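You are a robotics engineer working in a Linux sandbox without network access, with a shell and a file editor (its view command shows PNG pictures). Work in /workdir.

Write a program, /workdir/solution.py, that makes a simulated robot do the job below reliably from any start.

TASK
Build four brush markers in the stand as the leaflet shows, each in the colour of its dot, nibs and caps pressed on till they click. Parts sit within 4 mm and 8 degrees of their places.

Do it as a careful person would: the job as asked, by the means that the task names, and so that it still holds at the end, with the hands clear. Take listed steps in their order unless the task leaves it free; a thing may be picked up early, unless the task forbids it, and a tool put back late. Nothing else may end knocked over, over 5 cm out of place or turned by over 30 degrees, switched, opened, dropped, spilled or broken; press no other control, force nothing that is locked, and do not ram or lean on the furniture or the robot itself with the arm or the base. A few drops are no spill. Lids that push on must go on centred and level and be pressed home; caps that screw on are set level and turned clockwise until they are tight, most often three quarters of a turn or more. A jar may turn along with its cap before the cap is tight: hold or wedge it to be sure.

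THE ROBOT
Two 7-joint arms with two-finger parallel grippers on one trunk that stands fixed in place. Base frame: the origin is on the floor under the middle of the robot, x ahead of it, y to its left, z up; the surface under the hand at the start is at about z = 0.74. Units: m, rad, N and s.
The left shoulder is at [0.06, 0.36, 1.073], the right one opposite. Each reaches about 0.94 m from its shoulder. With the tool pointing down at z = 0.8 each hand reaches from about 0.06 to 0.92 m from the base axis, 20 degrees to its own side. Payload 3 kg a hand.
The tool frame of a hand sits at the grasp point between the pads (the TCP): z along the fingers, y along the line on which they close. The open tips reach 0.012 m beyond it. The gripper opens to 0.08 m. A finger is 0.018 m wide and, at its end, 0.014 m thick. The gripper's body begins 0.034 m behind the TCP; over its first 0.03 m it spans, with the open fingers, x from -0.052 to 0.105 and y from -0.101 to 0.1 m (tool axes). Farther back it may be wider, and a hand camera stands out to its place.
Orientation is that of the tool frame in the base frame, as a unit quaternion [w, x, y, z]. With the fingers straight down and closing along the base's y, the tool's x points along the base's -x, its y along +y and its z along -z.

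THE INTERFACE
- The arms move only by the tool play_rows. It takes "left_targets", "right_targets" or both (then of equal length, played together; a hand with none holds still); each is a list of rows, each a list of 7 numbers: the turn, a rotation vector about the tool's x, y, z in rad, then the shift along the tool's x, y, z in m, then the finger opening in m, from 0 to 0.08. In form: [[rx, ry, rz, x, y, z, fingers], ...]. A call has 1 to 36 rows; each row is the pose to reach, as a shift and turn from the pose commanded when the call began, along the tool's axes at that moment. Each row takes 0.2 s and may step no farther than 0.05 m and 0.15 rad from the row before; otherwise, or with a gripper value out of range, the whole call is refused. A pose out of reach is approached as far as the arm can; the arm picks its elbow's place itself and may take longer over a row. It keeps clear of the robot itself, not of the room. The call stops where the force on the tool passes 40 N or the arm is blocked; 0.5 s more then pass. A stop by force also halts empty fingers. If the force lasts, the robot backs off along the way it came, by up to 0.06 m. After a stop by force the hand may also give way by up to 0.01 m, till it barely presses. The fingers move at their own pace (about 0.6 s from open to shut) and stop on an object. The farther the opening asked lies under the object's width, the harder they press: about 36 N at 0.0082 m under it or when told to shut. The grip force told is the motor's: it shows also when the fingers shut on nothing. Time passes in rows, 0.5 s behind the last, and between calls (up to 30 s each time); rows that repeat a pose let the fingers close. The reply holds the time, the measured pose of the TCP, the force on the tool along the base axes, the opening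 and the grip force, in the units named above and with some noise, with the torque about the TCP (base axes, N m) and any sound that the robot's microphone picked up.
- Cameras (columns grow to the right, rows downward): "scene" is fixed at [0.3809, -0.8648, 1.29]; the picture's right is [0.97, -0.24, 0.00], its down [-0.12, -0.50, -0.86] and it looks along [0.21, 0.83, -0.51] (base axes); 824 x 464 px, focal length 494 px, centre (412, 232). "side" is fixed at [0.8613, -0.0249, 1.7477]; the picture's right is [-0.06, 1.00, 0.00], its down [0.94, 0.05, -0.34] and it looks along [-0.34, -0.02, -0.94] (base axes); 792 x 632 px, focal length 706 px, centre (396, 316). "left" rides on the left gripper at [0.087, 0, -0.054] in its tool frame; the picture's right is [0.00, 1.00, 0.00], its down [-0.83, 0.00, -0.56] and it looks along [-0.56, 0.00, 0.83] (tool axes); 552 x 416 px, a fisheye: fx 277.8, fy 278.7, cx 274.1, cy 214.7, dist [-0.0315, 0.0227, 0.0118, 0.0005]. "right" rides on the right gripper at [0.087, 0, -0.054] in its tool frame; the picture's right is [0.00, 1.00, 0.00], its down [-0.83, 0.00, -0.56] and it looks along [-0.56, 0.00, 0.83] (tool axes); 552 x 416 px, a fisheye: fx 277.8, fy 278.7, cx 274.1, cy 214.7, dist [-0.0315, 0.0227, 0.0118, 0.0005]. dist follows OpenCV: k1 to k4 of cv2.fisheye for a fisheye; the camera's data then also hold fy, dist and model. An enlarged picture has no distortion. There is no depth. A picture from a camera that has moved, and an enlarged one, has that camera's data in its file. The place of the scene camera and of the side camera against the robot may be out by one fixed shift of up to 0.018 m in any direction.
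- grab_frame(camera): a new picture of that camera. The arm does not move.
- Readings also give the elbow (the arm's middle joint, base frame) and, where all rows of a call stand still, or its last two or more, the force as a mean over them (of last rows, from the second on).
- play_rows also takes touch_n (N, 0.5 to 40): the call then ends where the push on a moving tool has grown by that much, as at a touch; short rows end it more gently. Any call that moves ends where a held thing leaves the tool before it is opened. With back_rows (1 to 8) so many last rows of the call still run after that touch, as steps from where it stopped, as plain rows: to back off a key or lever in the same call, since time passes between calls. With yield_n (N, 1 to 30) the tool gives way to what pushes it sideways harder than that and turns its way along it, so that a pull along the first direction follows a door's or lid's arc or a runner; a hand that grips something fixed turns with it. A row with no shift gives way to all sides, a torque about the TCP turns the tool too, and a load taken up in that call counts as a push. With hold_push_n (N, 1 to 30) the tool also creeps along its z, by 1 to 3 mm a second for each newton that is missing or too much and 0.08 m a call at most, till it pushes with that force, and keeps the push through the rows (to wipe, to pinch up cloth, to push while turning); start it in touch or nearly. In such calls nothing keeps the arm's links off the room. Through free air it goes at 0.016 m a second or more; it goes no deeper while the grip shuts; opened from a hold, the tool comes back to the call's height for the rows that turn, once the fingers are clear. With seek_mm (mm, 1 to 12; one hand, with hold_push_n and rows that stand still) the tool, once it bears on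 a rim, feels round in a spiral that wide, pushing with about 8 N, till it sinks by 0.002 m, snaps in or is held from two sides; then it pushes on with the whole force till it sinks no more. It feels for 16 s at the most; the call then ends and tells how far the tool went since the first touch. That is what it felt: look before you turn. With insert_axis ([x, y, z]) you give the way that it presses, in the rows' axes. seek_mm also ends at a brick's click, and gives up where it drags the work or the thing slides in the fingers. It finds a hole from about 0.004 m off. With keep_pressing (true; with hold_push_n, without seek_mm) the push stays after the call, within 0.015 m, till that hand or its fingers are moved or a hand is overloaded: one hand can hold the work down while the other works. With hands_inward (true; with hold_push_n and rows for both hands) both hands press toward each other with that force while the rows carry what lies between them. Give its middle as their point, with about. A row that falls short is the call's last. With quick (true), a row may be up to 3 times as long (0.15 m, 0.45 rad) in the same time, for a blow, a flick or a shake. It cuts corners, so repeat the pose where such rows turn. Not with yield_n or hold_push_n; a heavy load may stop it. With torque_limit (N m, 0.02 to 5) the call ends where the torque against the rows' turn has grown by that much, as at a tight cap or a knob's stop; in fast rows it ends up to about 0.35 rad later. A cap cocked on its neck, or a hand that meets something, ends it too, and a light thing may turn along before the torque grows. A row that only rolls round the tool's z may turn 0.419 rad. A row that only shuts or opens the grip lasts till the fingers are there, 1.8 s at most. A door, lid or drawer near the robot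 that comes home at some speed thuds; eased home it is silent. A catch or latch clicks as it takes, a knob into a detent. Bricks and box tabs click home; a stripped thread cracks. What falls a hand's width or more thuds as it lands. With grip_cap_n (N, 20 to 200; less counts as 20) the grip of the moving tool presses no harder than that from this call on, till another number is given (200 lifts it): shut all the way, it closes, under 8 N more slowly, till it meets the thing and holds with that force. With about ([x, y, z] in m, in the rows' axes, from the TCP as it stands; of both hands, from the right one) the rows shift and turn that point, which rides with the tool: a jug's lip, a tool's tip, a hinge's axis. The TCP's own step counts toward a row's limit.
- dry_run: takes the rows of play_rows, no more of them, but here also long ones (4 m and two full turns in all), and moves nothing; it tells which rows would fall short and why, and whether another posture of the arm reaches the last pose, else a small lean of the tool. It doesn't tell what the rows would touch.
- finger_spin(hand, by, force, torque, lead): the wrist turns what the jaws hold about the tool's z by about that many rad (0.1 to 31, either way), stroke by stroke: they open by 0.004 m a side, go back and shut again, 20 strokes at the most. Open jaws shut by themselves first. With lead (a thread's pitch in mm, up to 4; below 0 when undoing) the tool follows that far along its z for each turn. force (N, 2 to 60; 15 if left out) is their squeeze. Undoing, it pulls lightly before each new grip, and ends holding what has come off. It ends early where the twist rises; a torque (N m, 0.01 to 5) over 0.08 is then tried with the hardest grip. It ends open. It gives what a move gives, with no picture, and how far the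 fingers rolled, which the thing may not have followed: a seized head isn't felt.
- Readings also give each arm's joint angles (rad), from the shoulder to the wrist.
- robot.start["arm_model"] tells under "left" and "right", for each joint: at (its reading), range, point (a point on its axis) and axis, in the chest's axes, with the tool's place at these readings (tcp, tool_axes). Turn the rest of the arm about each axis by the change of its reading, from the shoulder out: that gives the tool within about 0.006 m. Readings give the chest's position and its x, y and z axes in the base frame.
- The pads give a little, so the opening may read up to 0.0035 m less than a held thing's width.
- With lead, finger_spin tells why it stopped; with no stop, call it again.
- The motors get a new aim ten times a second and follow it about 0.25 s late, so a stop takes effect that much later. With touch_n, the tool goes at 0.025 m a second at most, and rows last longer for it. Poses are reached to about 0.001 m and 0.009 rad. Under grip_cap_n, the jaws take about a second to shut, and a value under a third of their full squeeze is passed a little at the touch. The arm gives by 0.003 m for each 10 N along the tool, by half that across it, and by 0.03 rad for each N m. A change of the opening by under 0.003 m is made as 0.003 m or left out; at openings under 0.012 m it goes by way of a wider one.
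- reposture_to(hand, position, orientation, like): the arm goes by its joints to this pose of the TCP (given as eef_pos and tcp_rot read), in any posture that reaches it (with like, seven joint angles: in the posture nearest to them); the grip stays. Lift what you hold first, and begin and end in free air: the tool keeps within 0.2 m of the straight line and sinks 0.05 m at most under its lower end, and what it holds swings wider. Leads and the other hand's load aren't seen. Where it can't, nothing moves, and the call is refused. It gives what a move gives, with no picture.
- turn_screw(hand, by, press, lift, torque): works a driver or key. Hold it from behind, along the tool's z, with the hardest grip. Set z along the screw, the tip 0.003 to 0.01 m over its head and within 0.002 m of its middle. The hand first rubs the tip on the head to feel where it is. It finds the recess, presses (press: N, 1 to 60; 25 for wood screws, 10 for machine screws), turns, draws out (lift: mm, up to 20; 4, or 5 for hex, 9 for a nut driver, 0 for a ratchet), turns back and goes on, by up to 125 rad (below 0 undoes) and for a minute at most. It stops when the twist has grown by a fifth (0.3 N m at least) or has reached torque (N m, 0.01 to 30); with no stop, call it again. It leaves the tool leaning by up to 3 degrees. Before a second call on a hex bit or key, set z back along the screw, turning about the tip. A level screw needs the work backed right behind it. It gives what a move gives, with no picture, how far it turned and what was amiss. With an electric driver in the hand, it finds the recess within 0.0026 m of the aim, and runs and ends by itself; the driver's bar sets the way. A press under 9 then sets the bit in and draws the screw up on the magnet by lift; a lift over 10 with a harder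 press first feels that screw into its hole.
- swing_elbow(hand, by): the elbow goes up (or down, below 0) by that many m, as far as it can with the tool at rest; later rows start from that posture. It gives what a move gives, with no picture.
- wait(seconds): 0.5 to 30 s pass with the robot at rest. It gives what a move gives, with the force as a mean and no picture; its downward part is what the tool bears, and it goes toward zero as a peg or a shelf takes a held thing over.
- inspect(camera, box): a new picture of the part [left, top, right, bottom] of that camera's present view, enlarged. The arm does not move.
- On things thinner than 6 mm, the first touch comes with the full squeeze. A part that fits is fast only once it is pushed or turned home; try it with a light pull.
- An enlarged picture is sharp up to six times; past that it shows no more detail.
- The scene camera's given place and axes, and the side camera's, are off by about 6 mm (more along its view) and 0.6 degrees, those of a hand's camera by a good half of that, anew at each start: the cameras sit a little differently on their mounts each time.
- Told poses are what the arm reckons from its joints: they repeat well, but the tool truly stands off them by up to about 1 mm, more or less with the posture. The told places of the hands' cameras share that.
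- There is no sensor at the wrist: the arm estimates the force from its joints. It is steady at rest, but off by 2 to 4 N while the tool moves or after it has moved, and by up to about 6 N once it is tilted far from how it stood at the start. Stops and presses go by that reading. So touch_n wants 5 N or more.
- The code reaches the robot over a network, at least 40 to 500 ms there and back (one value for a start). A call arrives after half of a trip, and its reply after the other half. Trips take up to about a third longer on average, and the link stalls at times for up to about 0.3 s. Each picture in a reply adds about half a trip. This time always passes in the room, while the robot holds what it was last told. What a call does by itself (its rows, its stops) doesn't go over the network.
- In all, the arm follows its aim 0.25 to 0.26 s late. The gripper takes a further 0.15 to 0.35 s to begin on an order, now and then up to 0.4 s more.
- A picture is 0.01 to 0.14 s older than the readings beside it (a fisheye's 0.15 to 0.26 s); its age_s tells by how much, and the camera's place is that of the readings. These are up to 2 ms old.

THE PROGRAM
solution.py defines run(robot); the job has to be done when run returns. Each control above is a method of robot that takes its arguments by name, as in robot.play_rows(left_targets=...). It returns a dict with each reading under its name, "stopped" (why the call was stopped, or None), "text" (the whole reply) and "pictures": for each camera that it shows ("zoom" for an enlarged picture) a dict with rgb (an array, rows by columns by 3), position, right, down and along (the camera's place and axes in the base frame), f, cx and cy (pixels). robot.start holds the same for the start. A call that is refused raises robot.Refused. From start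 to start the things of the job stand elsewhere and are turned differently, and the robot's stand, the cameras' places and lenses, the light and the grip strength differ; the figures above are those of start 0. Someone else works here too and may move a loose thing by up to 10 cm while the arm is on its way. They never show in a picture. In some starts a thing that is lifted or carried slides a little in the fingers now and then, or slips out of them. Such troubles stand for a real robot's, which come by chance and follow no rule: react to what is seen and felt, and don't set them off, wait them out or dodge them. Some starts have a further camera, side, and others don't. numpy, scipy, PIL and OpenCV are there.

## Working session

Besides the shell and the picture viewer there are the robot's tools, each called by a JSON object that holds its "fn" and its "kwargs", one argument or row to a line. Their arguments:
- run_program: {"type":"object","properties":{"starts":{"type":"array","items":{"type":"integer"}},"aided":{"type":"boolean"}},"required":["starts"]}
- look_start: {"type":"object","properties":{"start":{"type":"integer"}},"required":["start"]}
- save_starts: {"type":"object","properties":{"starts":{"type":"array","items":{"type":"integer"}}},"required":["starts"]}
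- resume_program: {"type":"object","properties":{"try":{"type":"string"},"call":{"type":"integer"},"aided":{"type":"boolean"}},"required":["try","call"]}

Start 0 reads:
clock: 0.0
left_eef_pos: [0.5814, 0.2184, 1.0677]
left_tcp_rot: [0.0, -0.001, 1.0, 0.0]
left_contact_force: [0.0, 0.0, 0.0]
left_ft_torque: [0.0, 0.0, 0.0]
left_opening: 0.08
left_gripper_force: 0.0
left_joint angles: [0.176, -0.017, 0.089, 2.098, 0.002, 1.059, 0.265]
left_elbow: [0.134, 0.3389, 1.3899]
right_eef_pos: [0.4874, -0.2822, 1.0751]
right_tcp_rot: [0.0, -0.001, 1.0, 0.0]
right_contact_force: [0.0, 0.0, 0.0]
right_ft_torque: [0.0, 0.0, 0.0]
right_opening: 0.08
right_gripper_force: 0.0
right_joint angles: [0.094, -0.346, 0.08, 2.426, 0.031, 1.059, 0.154]
right_elbow: [0.0301, -0.356, 1.398]
chest position: [-0.0001, -0.0, 1.0731]
chest axes: [[1.0, 0.0004, 0.0], [-0.0004, 1.0, 0.0], [0.0, 0.0, 1.0]]
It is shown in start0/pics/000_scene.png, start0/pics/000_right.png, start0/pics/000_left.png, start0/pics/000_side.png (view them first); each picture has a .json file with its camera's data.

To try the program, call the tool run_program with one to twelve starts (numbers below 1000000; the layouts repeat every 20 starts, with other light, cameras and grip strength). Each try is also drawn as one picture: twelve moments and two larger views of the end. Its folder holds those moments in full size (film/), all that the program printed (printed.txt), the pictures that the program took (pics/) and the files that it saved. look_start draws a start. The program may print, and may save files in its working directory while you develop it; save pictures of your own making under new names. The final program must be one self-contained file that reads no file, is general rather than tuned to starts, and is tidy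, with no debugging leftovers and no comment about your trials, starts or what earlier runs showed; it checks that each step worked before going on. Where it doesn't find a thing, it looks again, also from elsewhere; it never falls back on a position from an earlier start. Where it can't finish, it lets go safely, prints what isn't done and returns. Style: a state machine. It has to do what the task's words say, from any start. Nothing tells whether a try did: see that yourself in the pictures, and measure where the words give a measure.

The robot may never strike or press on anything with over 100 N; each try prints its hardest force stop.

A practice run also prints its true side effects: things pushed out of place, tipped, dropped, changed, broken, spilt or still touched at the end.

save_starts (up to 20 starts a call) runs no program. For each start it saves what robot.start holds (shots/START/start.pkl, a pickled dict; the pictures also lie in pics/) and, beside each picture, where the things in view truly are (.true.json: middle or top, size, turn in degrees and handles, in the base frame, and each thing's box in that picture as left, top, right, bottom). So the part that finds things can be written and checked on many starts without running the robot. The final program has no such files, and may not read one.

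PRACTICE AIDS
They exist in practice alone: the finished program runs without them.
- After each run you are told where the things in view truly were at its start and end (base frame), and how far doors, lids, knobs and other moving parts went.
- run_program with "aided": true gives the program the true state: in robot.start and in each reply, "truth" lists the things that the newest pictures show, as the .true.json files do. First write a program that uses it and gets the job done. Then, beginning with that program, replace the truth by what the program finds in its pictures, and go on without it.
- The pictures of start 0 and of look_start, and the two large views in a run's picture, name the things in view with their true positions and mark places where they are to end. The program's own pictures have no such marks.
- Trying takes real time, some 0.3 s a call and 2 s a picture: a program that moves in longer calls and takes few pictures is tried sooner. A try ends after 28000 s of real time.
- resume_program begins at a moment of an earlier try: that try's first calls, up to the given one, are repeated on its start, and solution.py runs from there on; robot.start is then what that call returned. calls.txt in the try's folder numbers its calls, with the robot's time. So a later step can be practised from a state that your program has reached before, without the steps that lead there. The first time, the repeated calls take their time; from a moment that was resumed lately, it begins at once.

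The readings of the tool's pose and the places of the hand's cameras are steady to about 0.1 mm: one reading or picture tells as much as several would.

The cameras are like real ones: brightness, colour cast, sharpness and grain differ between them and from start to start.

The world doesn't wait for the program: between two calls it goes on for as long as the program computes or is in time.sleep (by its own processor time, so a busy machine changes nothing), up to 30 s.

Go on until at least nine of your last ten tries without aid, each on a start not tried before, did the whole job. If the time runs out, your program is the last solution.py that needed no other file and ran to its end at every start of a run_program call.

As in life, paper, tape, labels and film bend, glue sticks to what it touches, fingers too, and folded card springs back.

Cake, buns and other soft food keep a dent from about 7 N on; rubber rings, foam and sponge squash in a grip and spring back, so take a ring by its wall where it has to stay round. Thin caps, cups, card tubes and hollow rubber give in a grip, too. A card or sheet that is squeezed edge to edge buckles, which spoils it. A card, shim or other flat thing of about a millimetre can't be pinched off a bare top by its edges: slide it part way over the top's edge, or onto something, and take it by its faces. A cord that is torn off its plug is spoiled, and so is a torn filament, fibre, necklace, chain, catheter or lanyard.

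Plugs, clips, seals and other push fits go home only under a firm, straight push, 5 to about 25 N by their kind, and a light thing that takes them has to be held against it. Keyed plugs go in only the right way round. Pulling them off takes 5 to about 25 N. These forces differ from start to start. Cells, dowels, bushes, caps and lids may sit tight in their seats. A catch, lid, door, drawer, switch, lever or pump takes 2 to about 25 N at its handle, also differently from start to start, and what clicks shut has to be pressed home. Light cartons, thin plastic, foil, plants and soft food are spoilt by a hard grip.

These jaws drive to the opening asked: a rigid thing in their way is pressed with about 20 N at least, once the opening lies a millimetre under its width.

```bash
cd /workdir; ls -laR . | head -50; for f in start0/pics/*.json; do echo $f; cat $f; echo; done; nproc; free -g; python3 -V
```

```text
.:
total 16
drwxr-xr-x  4 agent agent 4096 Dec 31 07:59 .
drwxr-xr-x 22 root  root  4096 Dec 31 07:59 ..
drwxr-xr-x  2 agent agent 4096 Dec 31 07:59 pics
drwxr-xr-x  3 agent agent 4096 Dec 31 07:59 start0

./pics:
total 8
drwxr-xr-x 2 agent agent 4096 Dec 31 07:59 .
drwxr-xr-x 4 agent agent 4096 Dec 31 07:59 ..

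./start0:
total 12
drwxr-xr-x 3 agent agent 4096 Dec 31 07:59 .
drwxr-xr-x 4 agent agent 4096 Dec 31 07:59 ..
drwxr-xr-x 2 agent agent 4096 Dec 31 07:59 pics

./start0/pics:
total 2048
drwxr-xr-x 2 agent agent   4096 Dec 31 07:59 .
drwxr-xr-x 3 agent agent   4096 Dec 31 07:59 ..
-rw-r--r-- 1 agent agent    270 Jan  1  1970 000_left.json
-rw-r--r-- 1 agent agent 337626 Jan  1  1970 000_left.png
-rw-r--r-- 1 agent agent    273 Jan  1  1970 000_right.json
-rw-r--r-- 1 agent agent 378773 Jan  1  1970 000_right.png
-rw-r--r-- 1 agent agent    197 Jan  1  1970 000_scene.json
-rw-r--r-- 1 agent agent 611491 Jan  1  1970 000_scene.png
-rw-r--r-- 1 agent agent    197 Jan  1  1970 000_side.json
-rw-r--r-- 1 agent agent 733626 Jan  1  1970 000_side.png
start0/pics/000_left.json
{"position": [0.4944, 0.218, 1.1217], "right": [-0.0021, 1.0, -0.0003], "down": [0.8267, 0.002, 0.5627], "along": [0.5627, 0.0011, -0.8267], "f": 277.8, "cx": 274.1, "cy": 214.7, "fy": 278.7, "dist": [-0.0315, 0.0227, 0.0118, 0.0005], "model": "fisheye", "age_s": 0.192}
start0/pics/000_right.json
{"position": [0.4008, -0.2819, 1.1287], "right": [-0.0023, 1.0, -0.0011], "down": [0.8268, 0.0026, 0.5625], "along": [0.5625, 0.0004, -0.8268], "f": 277.8, "cx": 274.1, "cy": 214.7, "fy": 278.7, "dist": [-0.0315, 0.0227, 0.0118, 0.0005], "model": "fisheye", "age_s": 0.174}
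start0/pics/000_scene.json
{"position": [0.3809, -0.8648, 1.29], "right": [0.9702, -0.2425, 0.0], "down": [-0.1248, -0.4993, -0.8574], "along": [0.2079, 0.8318, -0.5147], "f": 493.6, "cx": 412.0, "cy": 232.0, "age_s": 0.129}
start0/pics/000_side.json
{"position": [0.8613, -0.0249, 1.7477], "right": [-0.055, 0.9985, 0.0], "down": [0.939, 0.0517, -0.3401], "along": [-0.3396, -0.0187, -0.9404], "f": 705.9, "cx": 396.0, "cy": 316.0, "age_s": 0.122}
2
               total        used        free      shared  buff/cache   available
Mem:               3           0           3           0           0           3
Swap:              0           0           0
Python 3.13.15
```

View /workdir/start0/pics/000_scene.png

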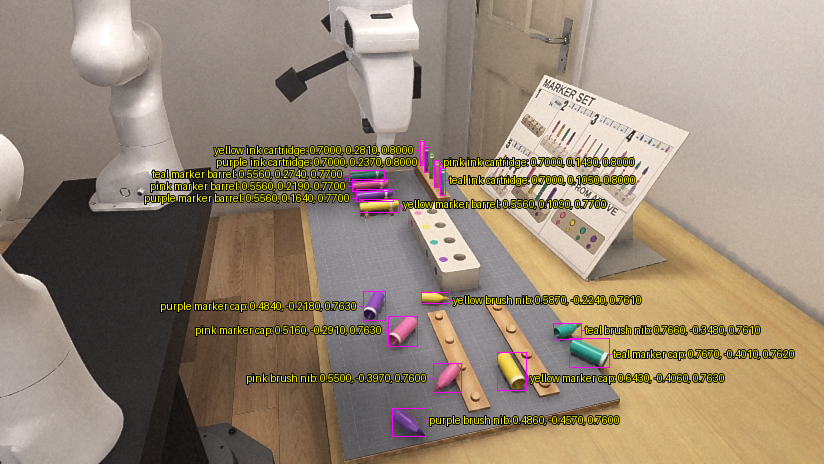

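View /workdir/start0/pics/000_right.png

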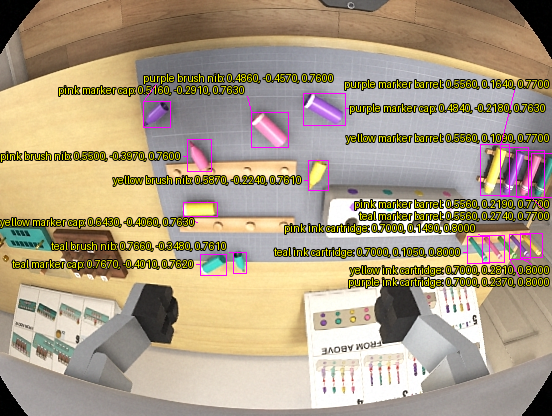

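View /workdir/start0/pics/000_left.png

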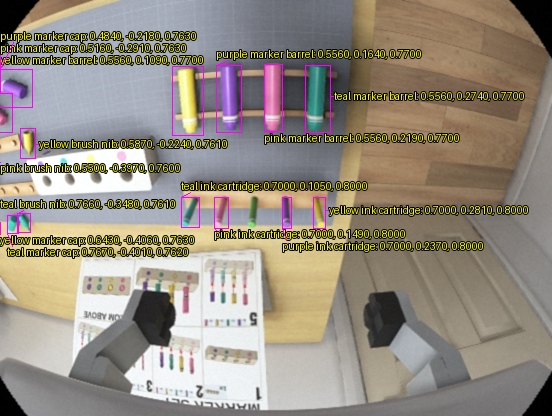

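View /workdir/start0/pics/000_side.png

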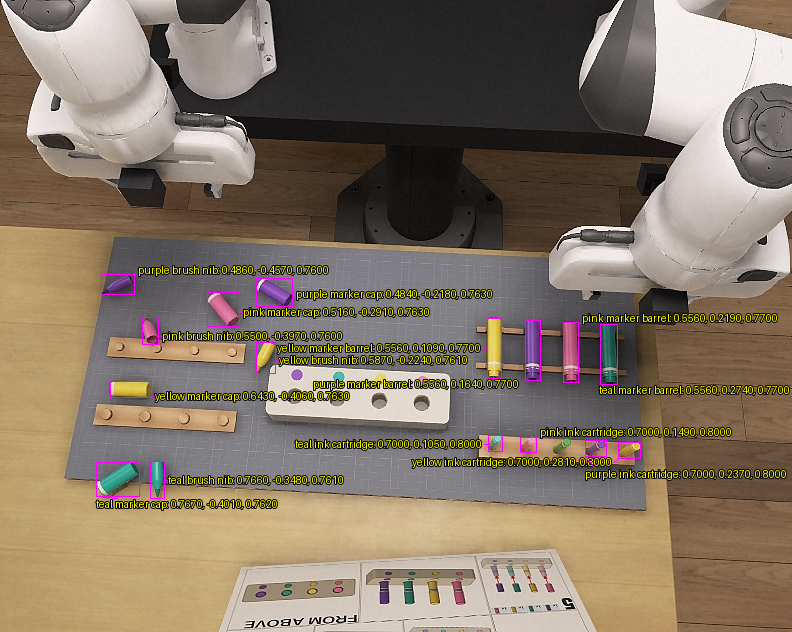

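{"fn": "save_starts", "kwargs": {
  "starts": [0,1,2,3,4,5,6,7,8,9,10,11,12,13,14,15,16,17,18,19]
}}

```text
shots/0: start.pkl, pics/000_scene.true.json, pics/000_right.true.json, pics/000_left.true.json, pics/000_side.true.json
shots/1: start.pkl, pics/000_scene.true.json, pics/000_right.true.json, pics/000_left.true.json, pics/000_side.true.json
shots/2: start.pkl, pics/000_scene.true.json, pics/000_right.true.json, pics/000_left.true.json, pics/000_side.true.json
shots/3: start.pkl, pics/000_scene.true.json, pics/000_right.true.json, pics/000_left.true.json, pics/000_side.true.json
shots/4: start.pkl, pics/000_scene.true.json, pics/000_right.true.json, pics/000_left.true.json, pics/000_side.true.json
shots/5: start.pkl, pics/000_scene.true.json, pics/000_right.true.json, pics/000_left.true.json, pics/000_side.true.json
shots/6: start.pkl, pics/000_scene.true.json, pics/000_right.true.json, pics/000_left.true.json, pics/000_side.true.json
shots/7: start.pkl, pics/000_scene.true.json, pics/000_right.true.json, pics/000_left.true.json, pics/000_side.true.json
shots/8: start.pkl, pics/000_scene.true.json, pics/000_right.true.json, pics/000_left.true.json, pics/000_side.true.json
shots/9: start.pkl, pics/000_scene.true.json, pics/000_right.true.json, pics/000_left.true.json, pics/000_side.true.json
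shots/10: start.pkl, pics/000_scene.true.json, pics/000_right.true.json, pics/000_left.true.json, pics/000_side.true.json
shots/11: start.pkl, pics/000_scene.true.json, pics/000_right.true.json, pics/000_left.true.json, pics/000_side.true.json
shots/12: start.pkl, pics/000_scene.true.json, pics/000_right.true.json, pics/000_left.true.json, pics/000_side.true.json
shots/13: start.pkl, pics/000_scene.true.json, pics/000_right.true.json, pics/000_left.true.json, pics/000_side.true.json
shots/14: start.pkl, pics/000_scene.true.json, pics/000_right.true.json, pics/000_left.true.json, pics/000_side.true.json
shots/15: start.pkl, pics/000_scene.true.json, pics/000_right.true.json, pics/000_left.true.json, pics/000_side.true.json
shots/16: start.pkl, pics/000_scene.true.json, pics/000_right.true.json, pics/000_left.true.json, pics/000_side.true.json
shots/17: start.pkl, pics/000_scene.true.json, pics/000_right.true.json, pics/000_left.true.json, pics/000_side.true.json
shots/18: start.pkl, pics/000_scene.true.json, pics/000_right.true.json, pics/000_left.true.json, pics/000_side.true.json
shots/19: start.pkl, pics/000_scene.true.json, pics/000_right.true.json, pics/000_left.true.json, pics/000_side.true.json
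```

```bash
cd /workdir; ls shots/0/pics; cat shots/0/pics/000_side.true.json; echo; python3 -c "
import pickle
d=pickle.load(open('shots/0/start.pkl','rb'))
for k,v in d.items():
    if k=='pictures':
        for c,p in v.items(): print(c,{a:(b if a!='rgb' else b.shape) for a,b in p.items()})
    else: print(k,repr(v))
"; pip list 2>/dev/null
```

```text
000_left.json
000_left.png
000_left.true.json
000_right.json
000_right.png
000_right.true.json
000_scene.json
000_scene.png
000_scene.true.json
000_side.json
000_side.png
000_side.true.json
{"time_s": 0.0, "things": [{"name": "pink marker barrel", "centre": [0.556, 0.219, 0.77], "size": [0.02, 0.02, 0.086], "yaw": 90.0, "tilt": 90, "foot_top_z": [0.758, 0.781], "box": [563, 322, 578, 382]}, {"name": "pink ink cartridge", "centre": [0.7, 0.149, 0.8], "size": [0.01, 0.01, 0.088], "yaw": 90.0, "tilt": 0, "foot_top_z": [0.756, 0.844], "box": [520, 437, 536, 452]}, {"name": "yellow marker barrel", "centre": [0.556, 0.109, 0.77], "size": [0.02, 0.02, 0.086], "yaw": 90.0, "tilt": 90, "foot_top_z": [0.758, 0.781], "box": [487, 318, 501, 378]}, {"name": "yellow ink cartridge", "centre": [0.7, 0.281, 0.8], "size": [0.01, 0.01, 0.088], "yaw": 90.0, "tilt": 0, "foot_top_z": [0.756, 0.844], "box": [618, 442, 640, 458]}, {"name": "teal marker barrel", "centre": [0.556, 0.274, 0.77], "size": [0.02, 0.02, 0.086], "yaw": 90.0, "tilt": 90, "foot_top_z": [0.758, 0.781], "box": [600, 324, 617, 384]}, {"name": "teal ink cartridge", "centre": [0.7, 0.105, 0.8], "size": [0.01, 0.01, 0.088], "yaw": 90.0, "tilt": 0, "foot_top_z": [0.756, 0.844], "box": [488, 435, 502, 451]}, {"name": "purple marker barrel", "centre": [0.556, 0.164, 0.77], "size": [0.02, 0.02, 0.086], "yaw": 90.0, "tilt": 90, "foot_top_z": [0.758, 0.781], "box": [525, 320, 540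, 380]}, {"name": "purple ink cartridge", "centre": [0.7, 0.237, 0.8], "size": [0.01, 0.01, 0.088], "yaw": 90.0, "tilt": 0, "foot_top_z": [0.756, 0.844], "box": [585, 440, 606, 456]}, {"name": "pink brush nib", "centre": [0.55, -0.397, 0.76], "size": [0.017, 0.017, 0.047], "yaw": 137.0, "tilt": 108, "foot_top_z": [0.741, 0.779], "box": [142, 317, 158, 344]}, {"name": "pink marker cap", "centre": [0.516, -0.291, 0.763], "size": [0.021, 0.021, 0.051], "yaw": -47.0, "tilt": 90, "foot_top_z": [0.749, 0.776], "box": [207, 292, 239, 326]}, {"name": "yellow brush nib", "centre": [0.587, -0.224, 0.761], "size": [0.017, 0.017, 0.047], "yaw": -109.0, "tilt": 90, "foot_top_z": [0.751, 0.77], "box": [256, 342, 275, 373]}, {"name": "yellow marker cap", "centre": [0.643, -0.406, 0.763], "size": [0.021, 0.021, 0.051], "yaw": 1.0, "tilt": 90, "foot_top_z": [0.748, 0.777], "box": [110, 381, 151, 397]}, {"name": "teal brush nib", "centre": [0.766, -0.348, 0.761], "size": [0.017, 0.017, 0.047], "yaw": 100.0, "tilt": 90, "foot_top_z": [0.75, 0.772], "box": [150, 461, 164, 498]}, {"name": "teal marker cap", "centre": [0.767, -0.401, 0.762], "size": [0.021, 0.021, 0.051], "yaw": 34.0, "tilt": 89, "foot_top_z": [0.749, 0.776], "box": [96, 462, 139, 496]}, {"name": "purple brush nib", "centre": [0.486, -0.457, 0.76], "size": [0.017, 0.017, 0.047], "yaw": -146.0, "tilt": 90, "foot_top_z": [0.75, 0.771], "box": [101, 274, 134, 294]}, {"name": "purple marker cap", "centre": [0.484, -0.218, 0.763], "size": [0.021, 0.021, 0.051], "yaw": 152.0, "tilt": 90, "foot_top_z": [0.749, 0.776], "box": [256, 278, 292, 306]}]}
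stopped None
text 'clock: 0.0\nleft_eef_pos: [0.5814, 0.2184, 1.0677]\nleft_tcp_rot: [0.0, -0.001, 1.0, 0.0]\nleft_contact_force: [0.0, 0.0, 0.0]\nleft_ft_torque: [0.0, 0.0, 0.0]\nleft_opening: 0.08\nleft_gripper_force: 0.0\nleft_joint angles: [0.176, -0.017, 0.089, 2.098, 0.002, 1.059, 0.265]\nleft_elbow: [0.134, 0.3389, 1.3899]\nright_eef_pos: [0.4874, -0.2822, 1.0751]\nright_tcp_rot: [0.0, -0.001, 1.0, 0.0]\nright_contact_force: [0.0, 0.0, 0.0]\nright_ft_torque: [0.0, 0.0, 0.0]\nright_opening: 0.08\nright_gripper_force: 0.0\nright_joint angles: [0.094, -0.346, 0.08, 2.426, 0.031, 1.059, 0.154]\nright_elbow: [0.0301, -0.356, 1.398]\nchest position: [-0.0001, -0.0, 1.0731]\nchest axes: [[1.0, 0.0004, 0.0], [-0.0004, 1.0, 0.0], [0.0, 0.0, 1.0]]'
clock 0.0
left_eef_pos [0.5814, 0.2184, 1.0677]
left_tcp_rot [0.0, -0.001, 1.0, 0.0]
left_contact_force [0.0, 0.0, 0.0]
left_ft_torque [0.0, 0.0, 0.0]
left_opening 0.08
left_gripper_force 0.0
left_joint angles [0.176, -0.017, 0.089, 2.098, 0.002, 1.059, 0.265]
left_elbow [0.134, 0.3389, 1.3899]
right_eef_pos [0.4874, -0.2822, 1.0751]
right_tcp_rot [0.0, -0.001, 1.0, 0.0]
right_contact_force [0.0, 0.0, 0.0]
right_ft_torque [0.0, 0.0, 0.0]
right_opening 0.08
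right_gripper_force 0.0
right_joint angles [0.094, -0.346, 0.08, 2.426, 0.031, 1.059, 0.154]
right_elbow [0.0301, -0.356, 1.398]
chest position [-0.0001, -0.0, 1.0731]
chest axes [[1.0, 0.0004, 0.0], [-0.0004, 1.0, 0.0], [0.0, 0.0, 1.0]]
scene {'position': array([ 0.3809, -0.8648,  1.29  ]), 'right': array([ 0.9702, -0.2425,  0.    ]), 'down': array([-0.1248, -0.4993, -0.8574]), 'along': array([ 0.2079,  0.8318, -0.5147]), 'f': 493.6, 'cx': 412.0, 'cy': 232.0, 'age_s': 0.129, 'rgb': (464, 824, 3)}
right {'position': array([ 0.4008, -0.2819,  1.1287]), 'right': array([-0.0023,  1.    , -0.0011]), 'down': array([0.8268, 0.0026, 0.5625]), 'along': array([ 5.625e-01,  4.000e-04, -8.268e-01]), 'f': 277.8, 'cx': 274.1, 'cy': 214.7, 'fy': 278.7, 'dist': array([-0.0315,  0.0227,  0.0118,  0.0005]), 'model': 'fisheye', 'age_s': 0.174, 'rgb': (416, 552, 3)}
left {'position': array([0.4944, 0.218 , 1.1217]), 'right': array([-2.1e-03,  1.0e+00, -3.0e-04]), 'down': array([0.8267, 0.002 , 0.5627]), 'along': array([ 0.5627,  0.0011, -0.8267]), 'f': 277.8, 'cx': 274.1, 'cy': 214.7, 'fy': 278.7, 'dist': array([-0.0315,  0.0227,  0.0118,  0.0005]), 'model': 'fisheye', 'age_s': 0.192, 'rgb': (416, 552, 3)}
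side {'position': array([ 0.8613, -0.0249,  1.7477]), 'right': array([-0.055 ,  0.9985,  0.    ]), 'down': array([ 0.939 ,  0.0517, -0.3401]), 'along': array([-0.3396, -0.0187, -0.9404]), 'f': 705.9, 'cx': 396.0, 'cy': 316.0, 'age_s': 0.122, 'rgb': (632, 792, 3)}
arm_model {'left': {'at': [0.17593, -0.0171, 0.08971, 2.09858, 0.00105, 1.06029, 0.26581], 'range': [[-2.86234, 2.86234], [-1.72788, 1.72788], [-2.86234, 2.86234], [0.10472, 3.03687], [-2.86234, 2.86234], [-0.57596, 3.12414], [-3.64774, 2.07694]], 'point': [[0.06, 0.36, 0.0], [0.06, 0.36, 0.0], [0.0547, 0.3609, 0.316], [0.1343, 0.3393, 0.3174], [0.4965, 0.241, 0.2016], [0.4965, 0.241, 0.2016], [0.5814, 0.218, 0.0946]], 'axis': [[0.0, 0.0, -1.0], [0.175, 0.9846, 0.0], [0.0168, -0.003, -0.9999], [0.2624, 0.965, 0.0015], [-0.842, 0.2282, 0.4888], [0.2619, 0.9651, 0.0006], [0.0, -0.0006, 1.0]], 'slides': [False, False, False, False, False, False, False], 'tcp': [0.5814, 0.2181, -0.0054], 'tool_axes': [[-1.0, -0.0008, 0.0], [-0.0008, 1.0, 0.0006], [0.0, 0.0006, -1.0]]}, 'right': {'at': [0.09407, -0.34488, 0.08063, 2.42636, 0.03107, 1.05959, 0.15411], 'range': [[-2.86234, 2.86234], [-1.72788, 1.72788], [-2.86234, 2.86234], [0.10472, 3.03687], [-2.86234, 2.86234], [-0.57596, 3.12414], [-3.64774, 2.07694]], 'point': [[0.06, -0.36, 0.0], [0.06, -0.36, 0.0], [-0.0464, -0.37, 0.2974], [0.03, -0.3562, 0.3252], [0.4004, -0.2958, 0.2092], [0.4004, -0.2958, 0.2092], [0.4873, -0.2822, 0.1021]], 'axis': [[0.0, 0.0, 1.0], [-0.094, 0.9956, 0.0], [-0.3366, -0.0318, 0.9411], [-0.1691, 0.9852, -0.0272], [0.8616, 0.1344, -0.4894], [-0.1542, 0.988, -0.0002], [-0.0001, -0.0002, -1.0]], 'slides': [False, False, False, False, False, False, False], 'tcp': [0.4873, -0.2823, 0.0021], 'tool_axes': [[-1.0, -0.0007, 0.0001], [-0.0007, 1.0, -0.0002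], [-0.0001, -0.0002, -1.0]]}}
```

```bash
cd /workdir; mkdir -p dev out; python3 -c "import cv2,scipy,numpy;print(cv2.__version__,scipy.__version__,numpy.__version__)"; which gcc g++ cc; cat > dev/mont.py <<'E'
import pickle,numpy as np,cv2
from PIL import Image
for cam in ['side','scene','right','left']:
  for k in range(0,20,4):
    ims=[]
    for s in range(k,k+4):
        d=pickle.load(open(f'shots/{s}/start.pkl','rb'))
        im=d[cam]['rgb'].copy()
        im=cv2.resize(im,(900,int(900*{'side':.8,'scene':.563}.get(cam,.753))))
        cv2.putText(im,str(s),(10,30),0,1,(255,0,0),2)
        ims.append(im)
    Image.fromarray(np.vstack([np.hstack(ims[:2]),np.hstack(ims[2:])])).save(f'out/m_{cam}_{k}.jpg',quality=92)
for s in range(20):
    d=pickle.load(open(f'shots/{s}/start.pkl','rb'))
    print(s,d['left_eef_pos'],d['right_eef_pos'],d['chest position'],[(c,d[c]['rgb'].shape[:2],d[c]['f']) for c in ['scene','side','left'] if c in d], d['scene']['position'],d['side']['position'])
E
python3 dev/mont.py
```

```text
4.12.0 1.16.1 2.3.5which: no gcc in (/usr/local/sbin:/usr/local/bin:/usr/sbin:/usr/bin:/sbin:/bin)
which: no g++ in (/usr/local/sbin:/usr/local/bin:/usr/sbin:/usr/bin:/sbin:/bin)
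which: no cc in (/usr/local/sbin:/usr/local/bin:/usr/sbin:/usr/bin:/sbin:/bin)
Traceback (most recent call last):
  File "/workdir/dev/mont.py", line 8, in <module>
    im=d[cam]['rgb'].copy()
       ~^^^^^
KeyError: 'side'
```

View /workdir/out/m_side_0.jpg

```text
The path /workdir/out/m_side_0.jpg does not exist. Please provide a valid path.
```

View /workdir/out/m_scene_0.jpg

```text
The path /workdir/out/m_scene_0.jpg does not exist. Please provide a valid path.
```

```bash
cd /workdir; ls shots/1/pics shots/2/pics; cat > dev/mont.py <<'E'
import pickle,numpy as np,cv2
from PIL import Image
for cam in ['side','scene','right','left']:
  for k in range(0,20,4):
    ims=[]
    for s in range(k,k+4):
        d=pickle.load(open(f'shots/{s}/start.pkl','rb'))
        try: im=np.array(Image.open(f'shots/{s}/pics/000_{cam}.png').convert('RGB'))
        except: im=np.zeros((100,100,3),np.uint8)
        im=cv2.resize(im,(900,int(900*{'side':.8,'scene':.563}.get(cam,.753))))
        cv2.putText(im,str(s),(10,30),0,1,(255,0,0),2)
        ims.append(im)
    Image.fromarray(np.vstack([np.hstack(ims[:2]),np.hstack(ims[2:])])).save(f'out/m_{cam}_{k}.jpg',quality=92)
for s in range(20):
    d=pickle.load(open(f'shots/{s}/start.pkl','rb'))
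    print(s,d['left_eef_pos'],d['right_eef_pos'],d['chest position'],[(c,d[c]['rgb'].shape[:2],d[c]['f']) for c in ['scene','side','left'] if c in d], d['scene']['position'],d['side']['position'] if 'side' in d else None)
E
python3 dev/mont.py
```

```text
shots/1/pics:
000_left.json
000_left.png
000_left.true.json
000_right.json
000_right.png
000_right.true.json
000_scene.json
000_scene.png
000_scene.true.json
000_side.json
000_side.png
000_side.true.json

shots/2/pics:
000_left.json
000_left.png
000_left.true.json
000_right.json
000_right.png
000_right.true.json
000_scene.json
000_scene.png
000_scene.true.json
000_side.json
000_side.png
000_side.true.jsonTraceback (most recent call last):
  File "/workdir/dev/mont.py", line 16, in <module>
    print(s,d['left_eef_pos'],d['right_eef_pos'],d['chest position'],[(c,d[c]['rgb'].shape[:2],d[c]['f']) for c in ['scene','side','left'] if c in d], d['scene']['position'],d['side']['position'] if 'side' in d else None)
                                                                                                                                                       ~^^^^^^^^^
KeyError: 'scene'
```

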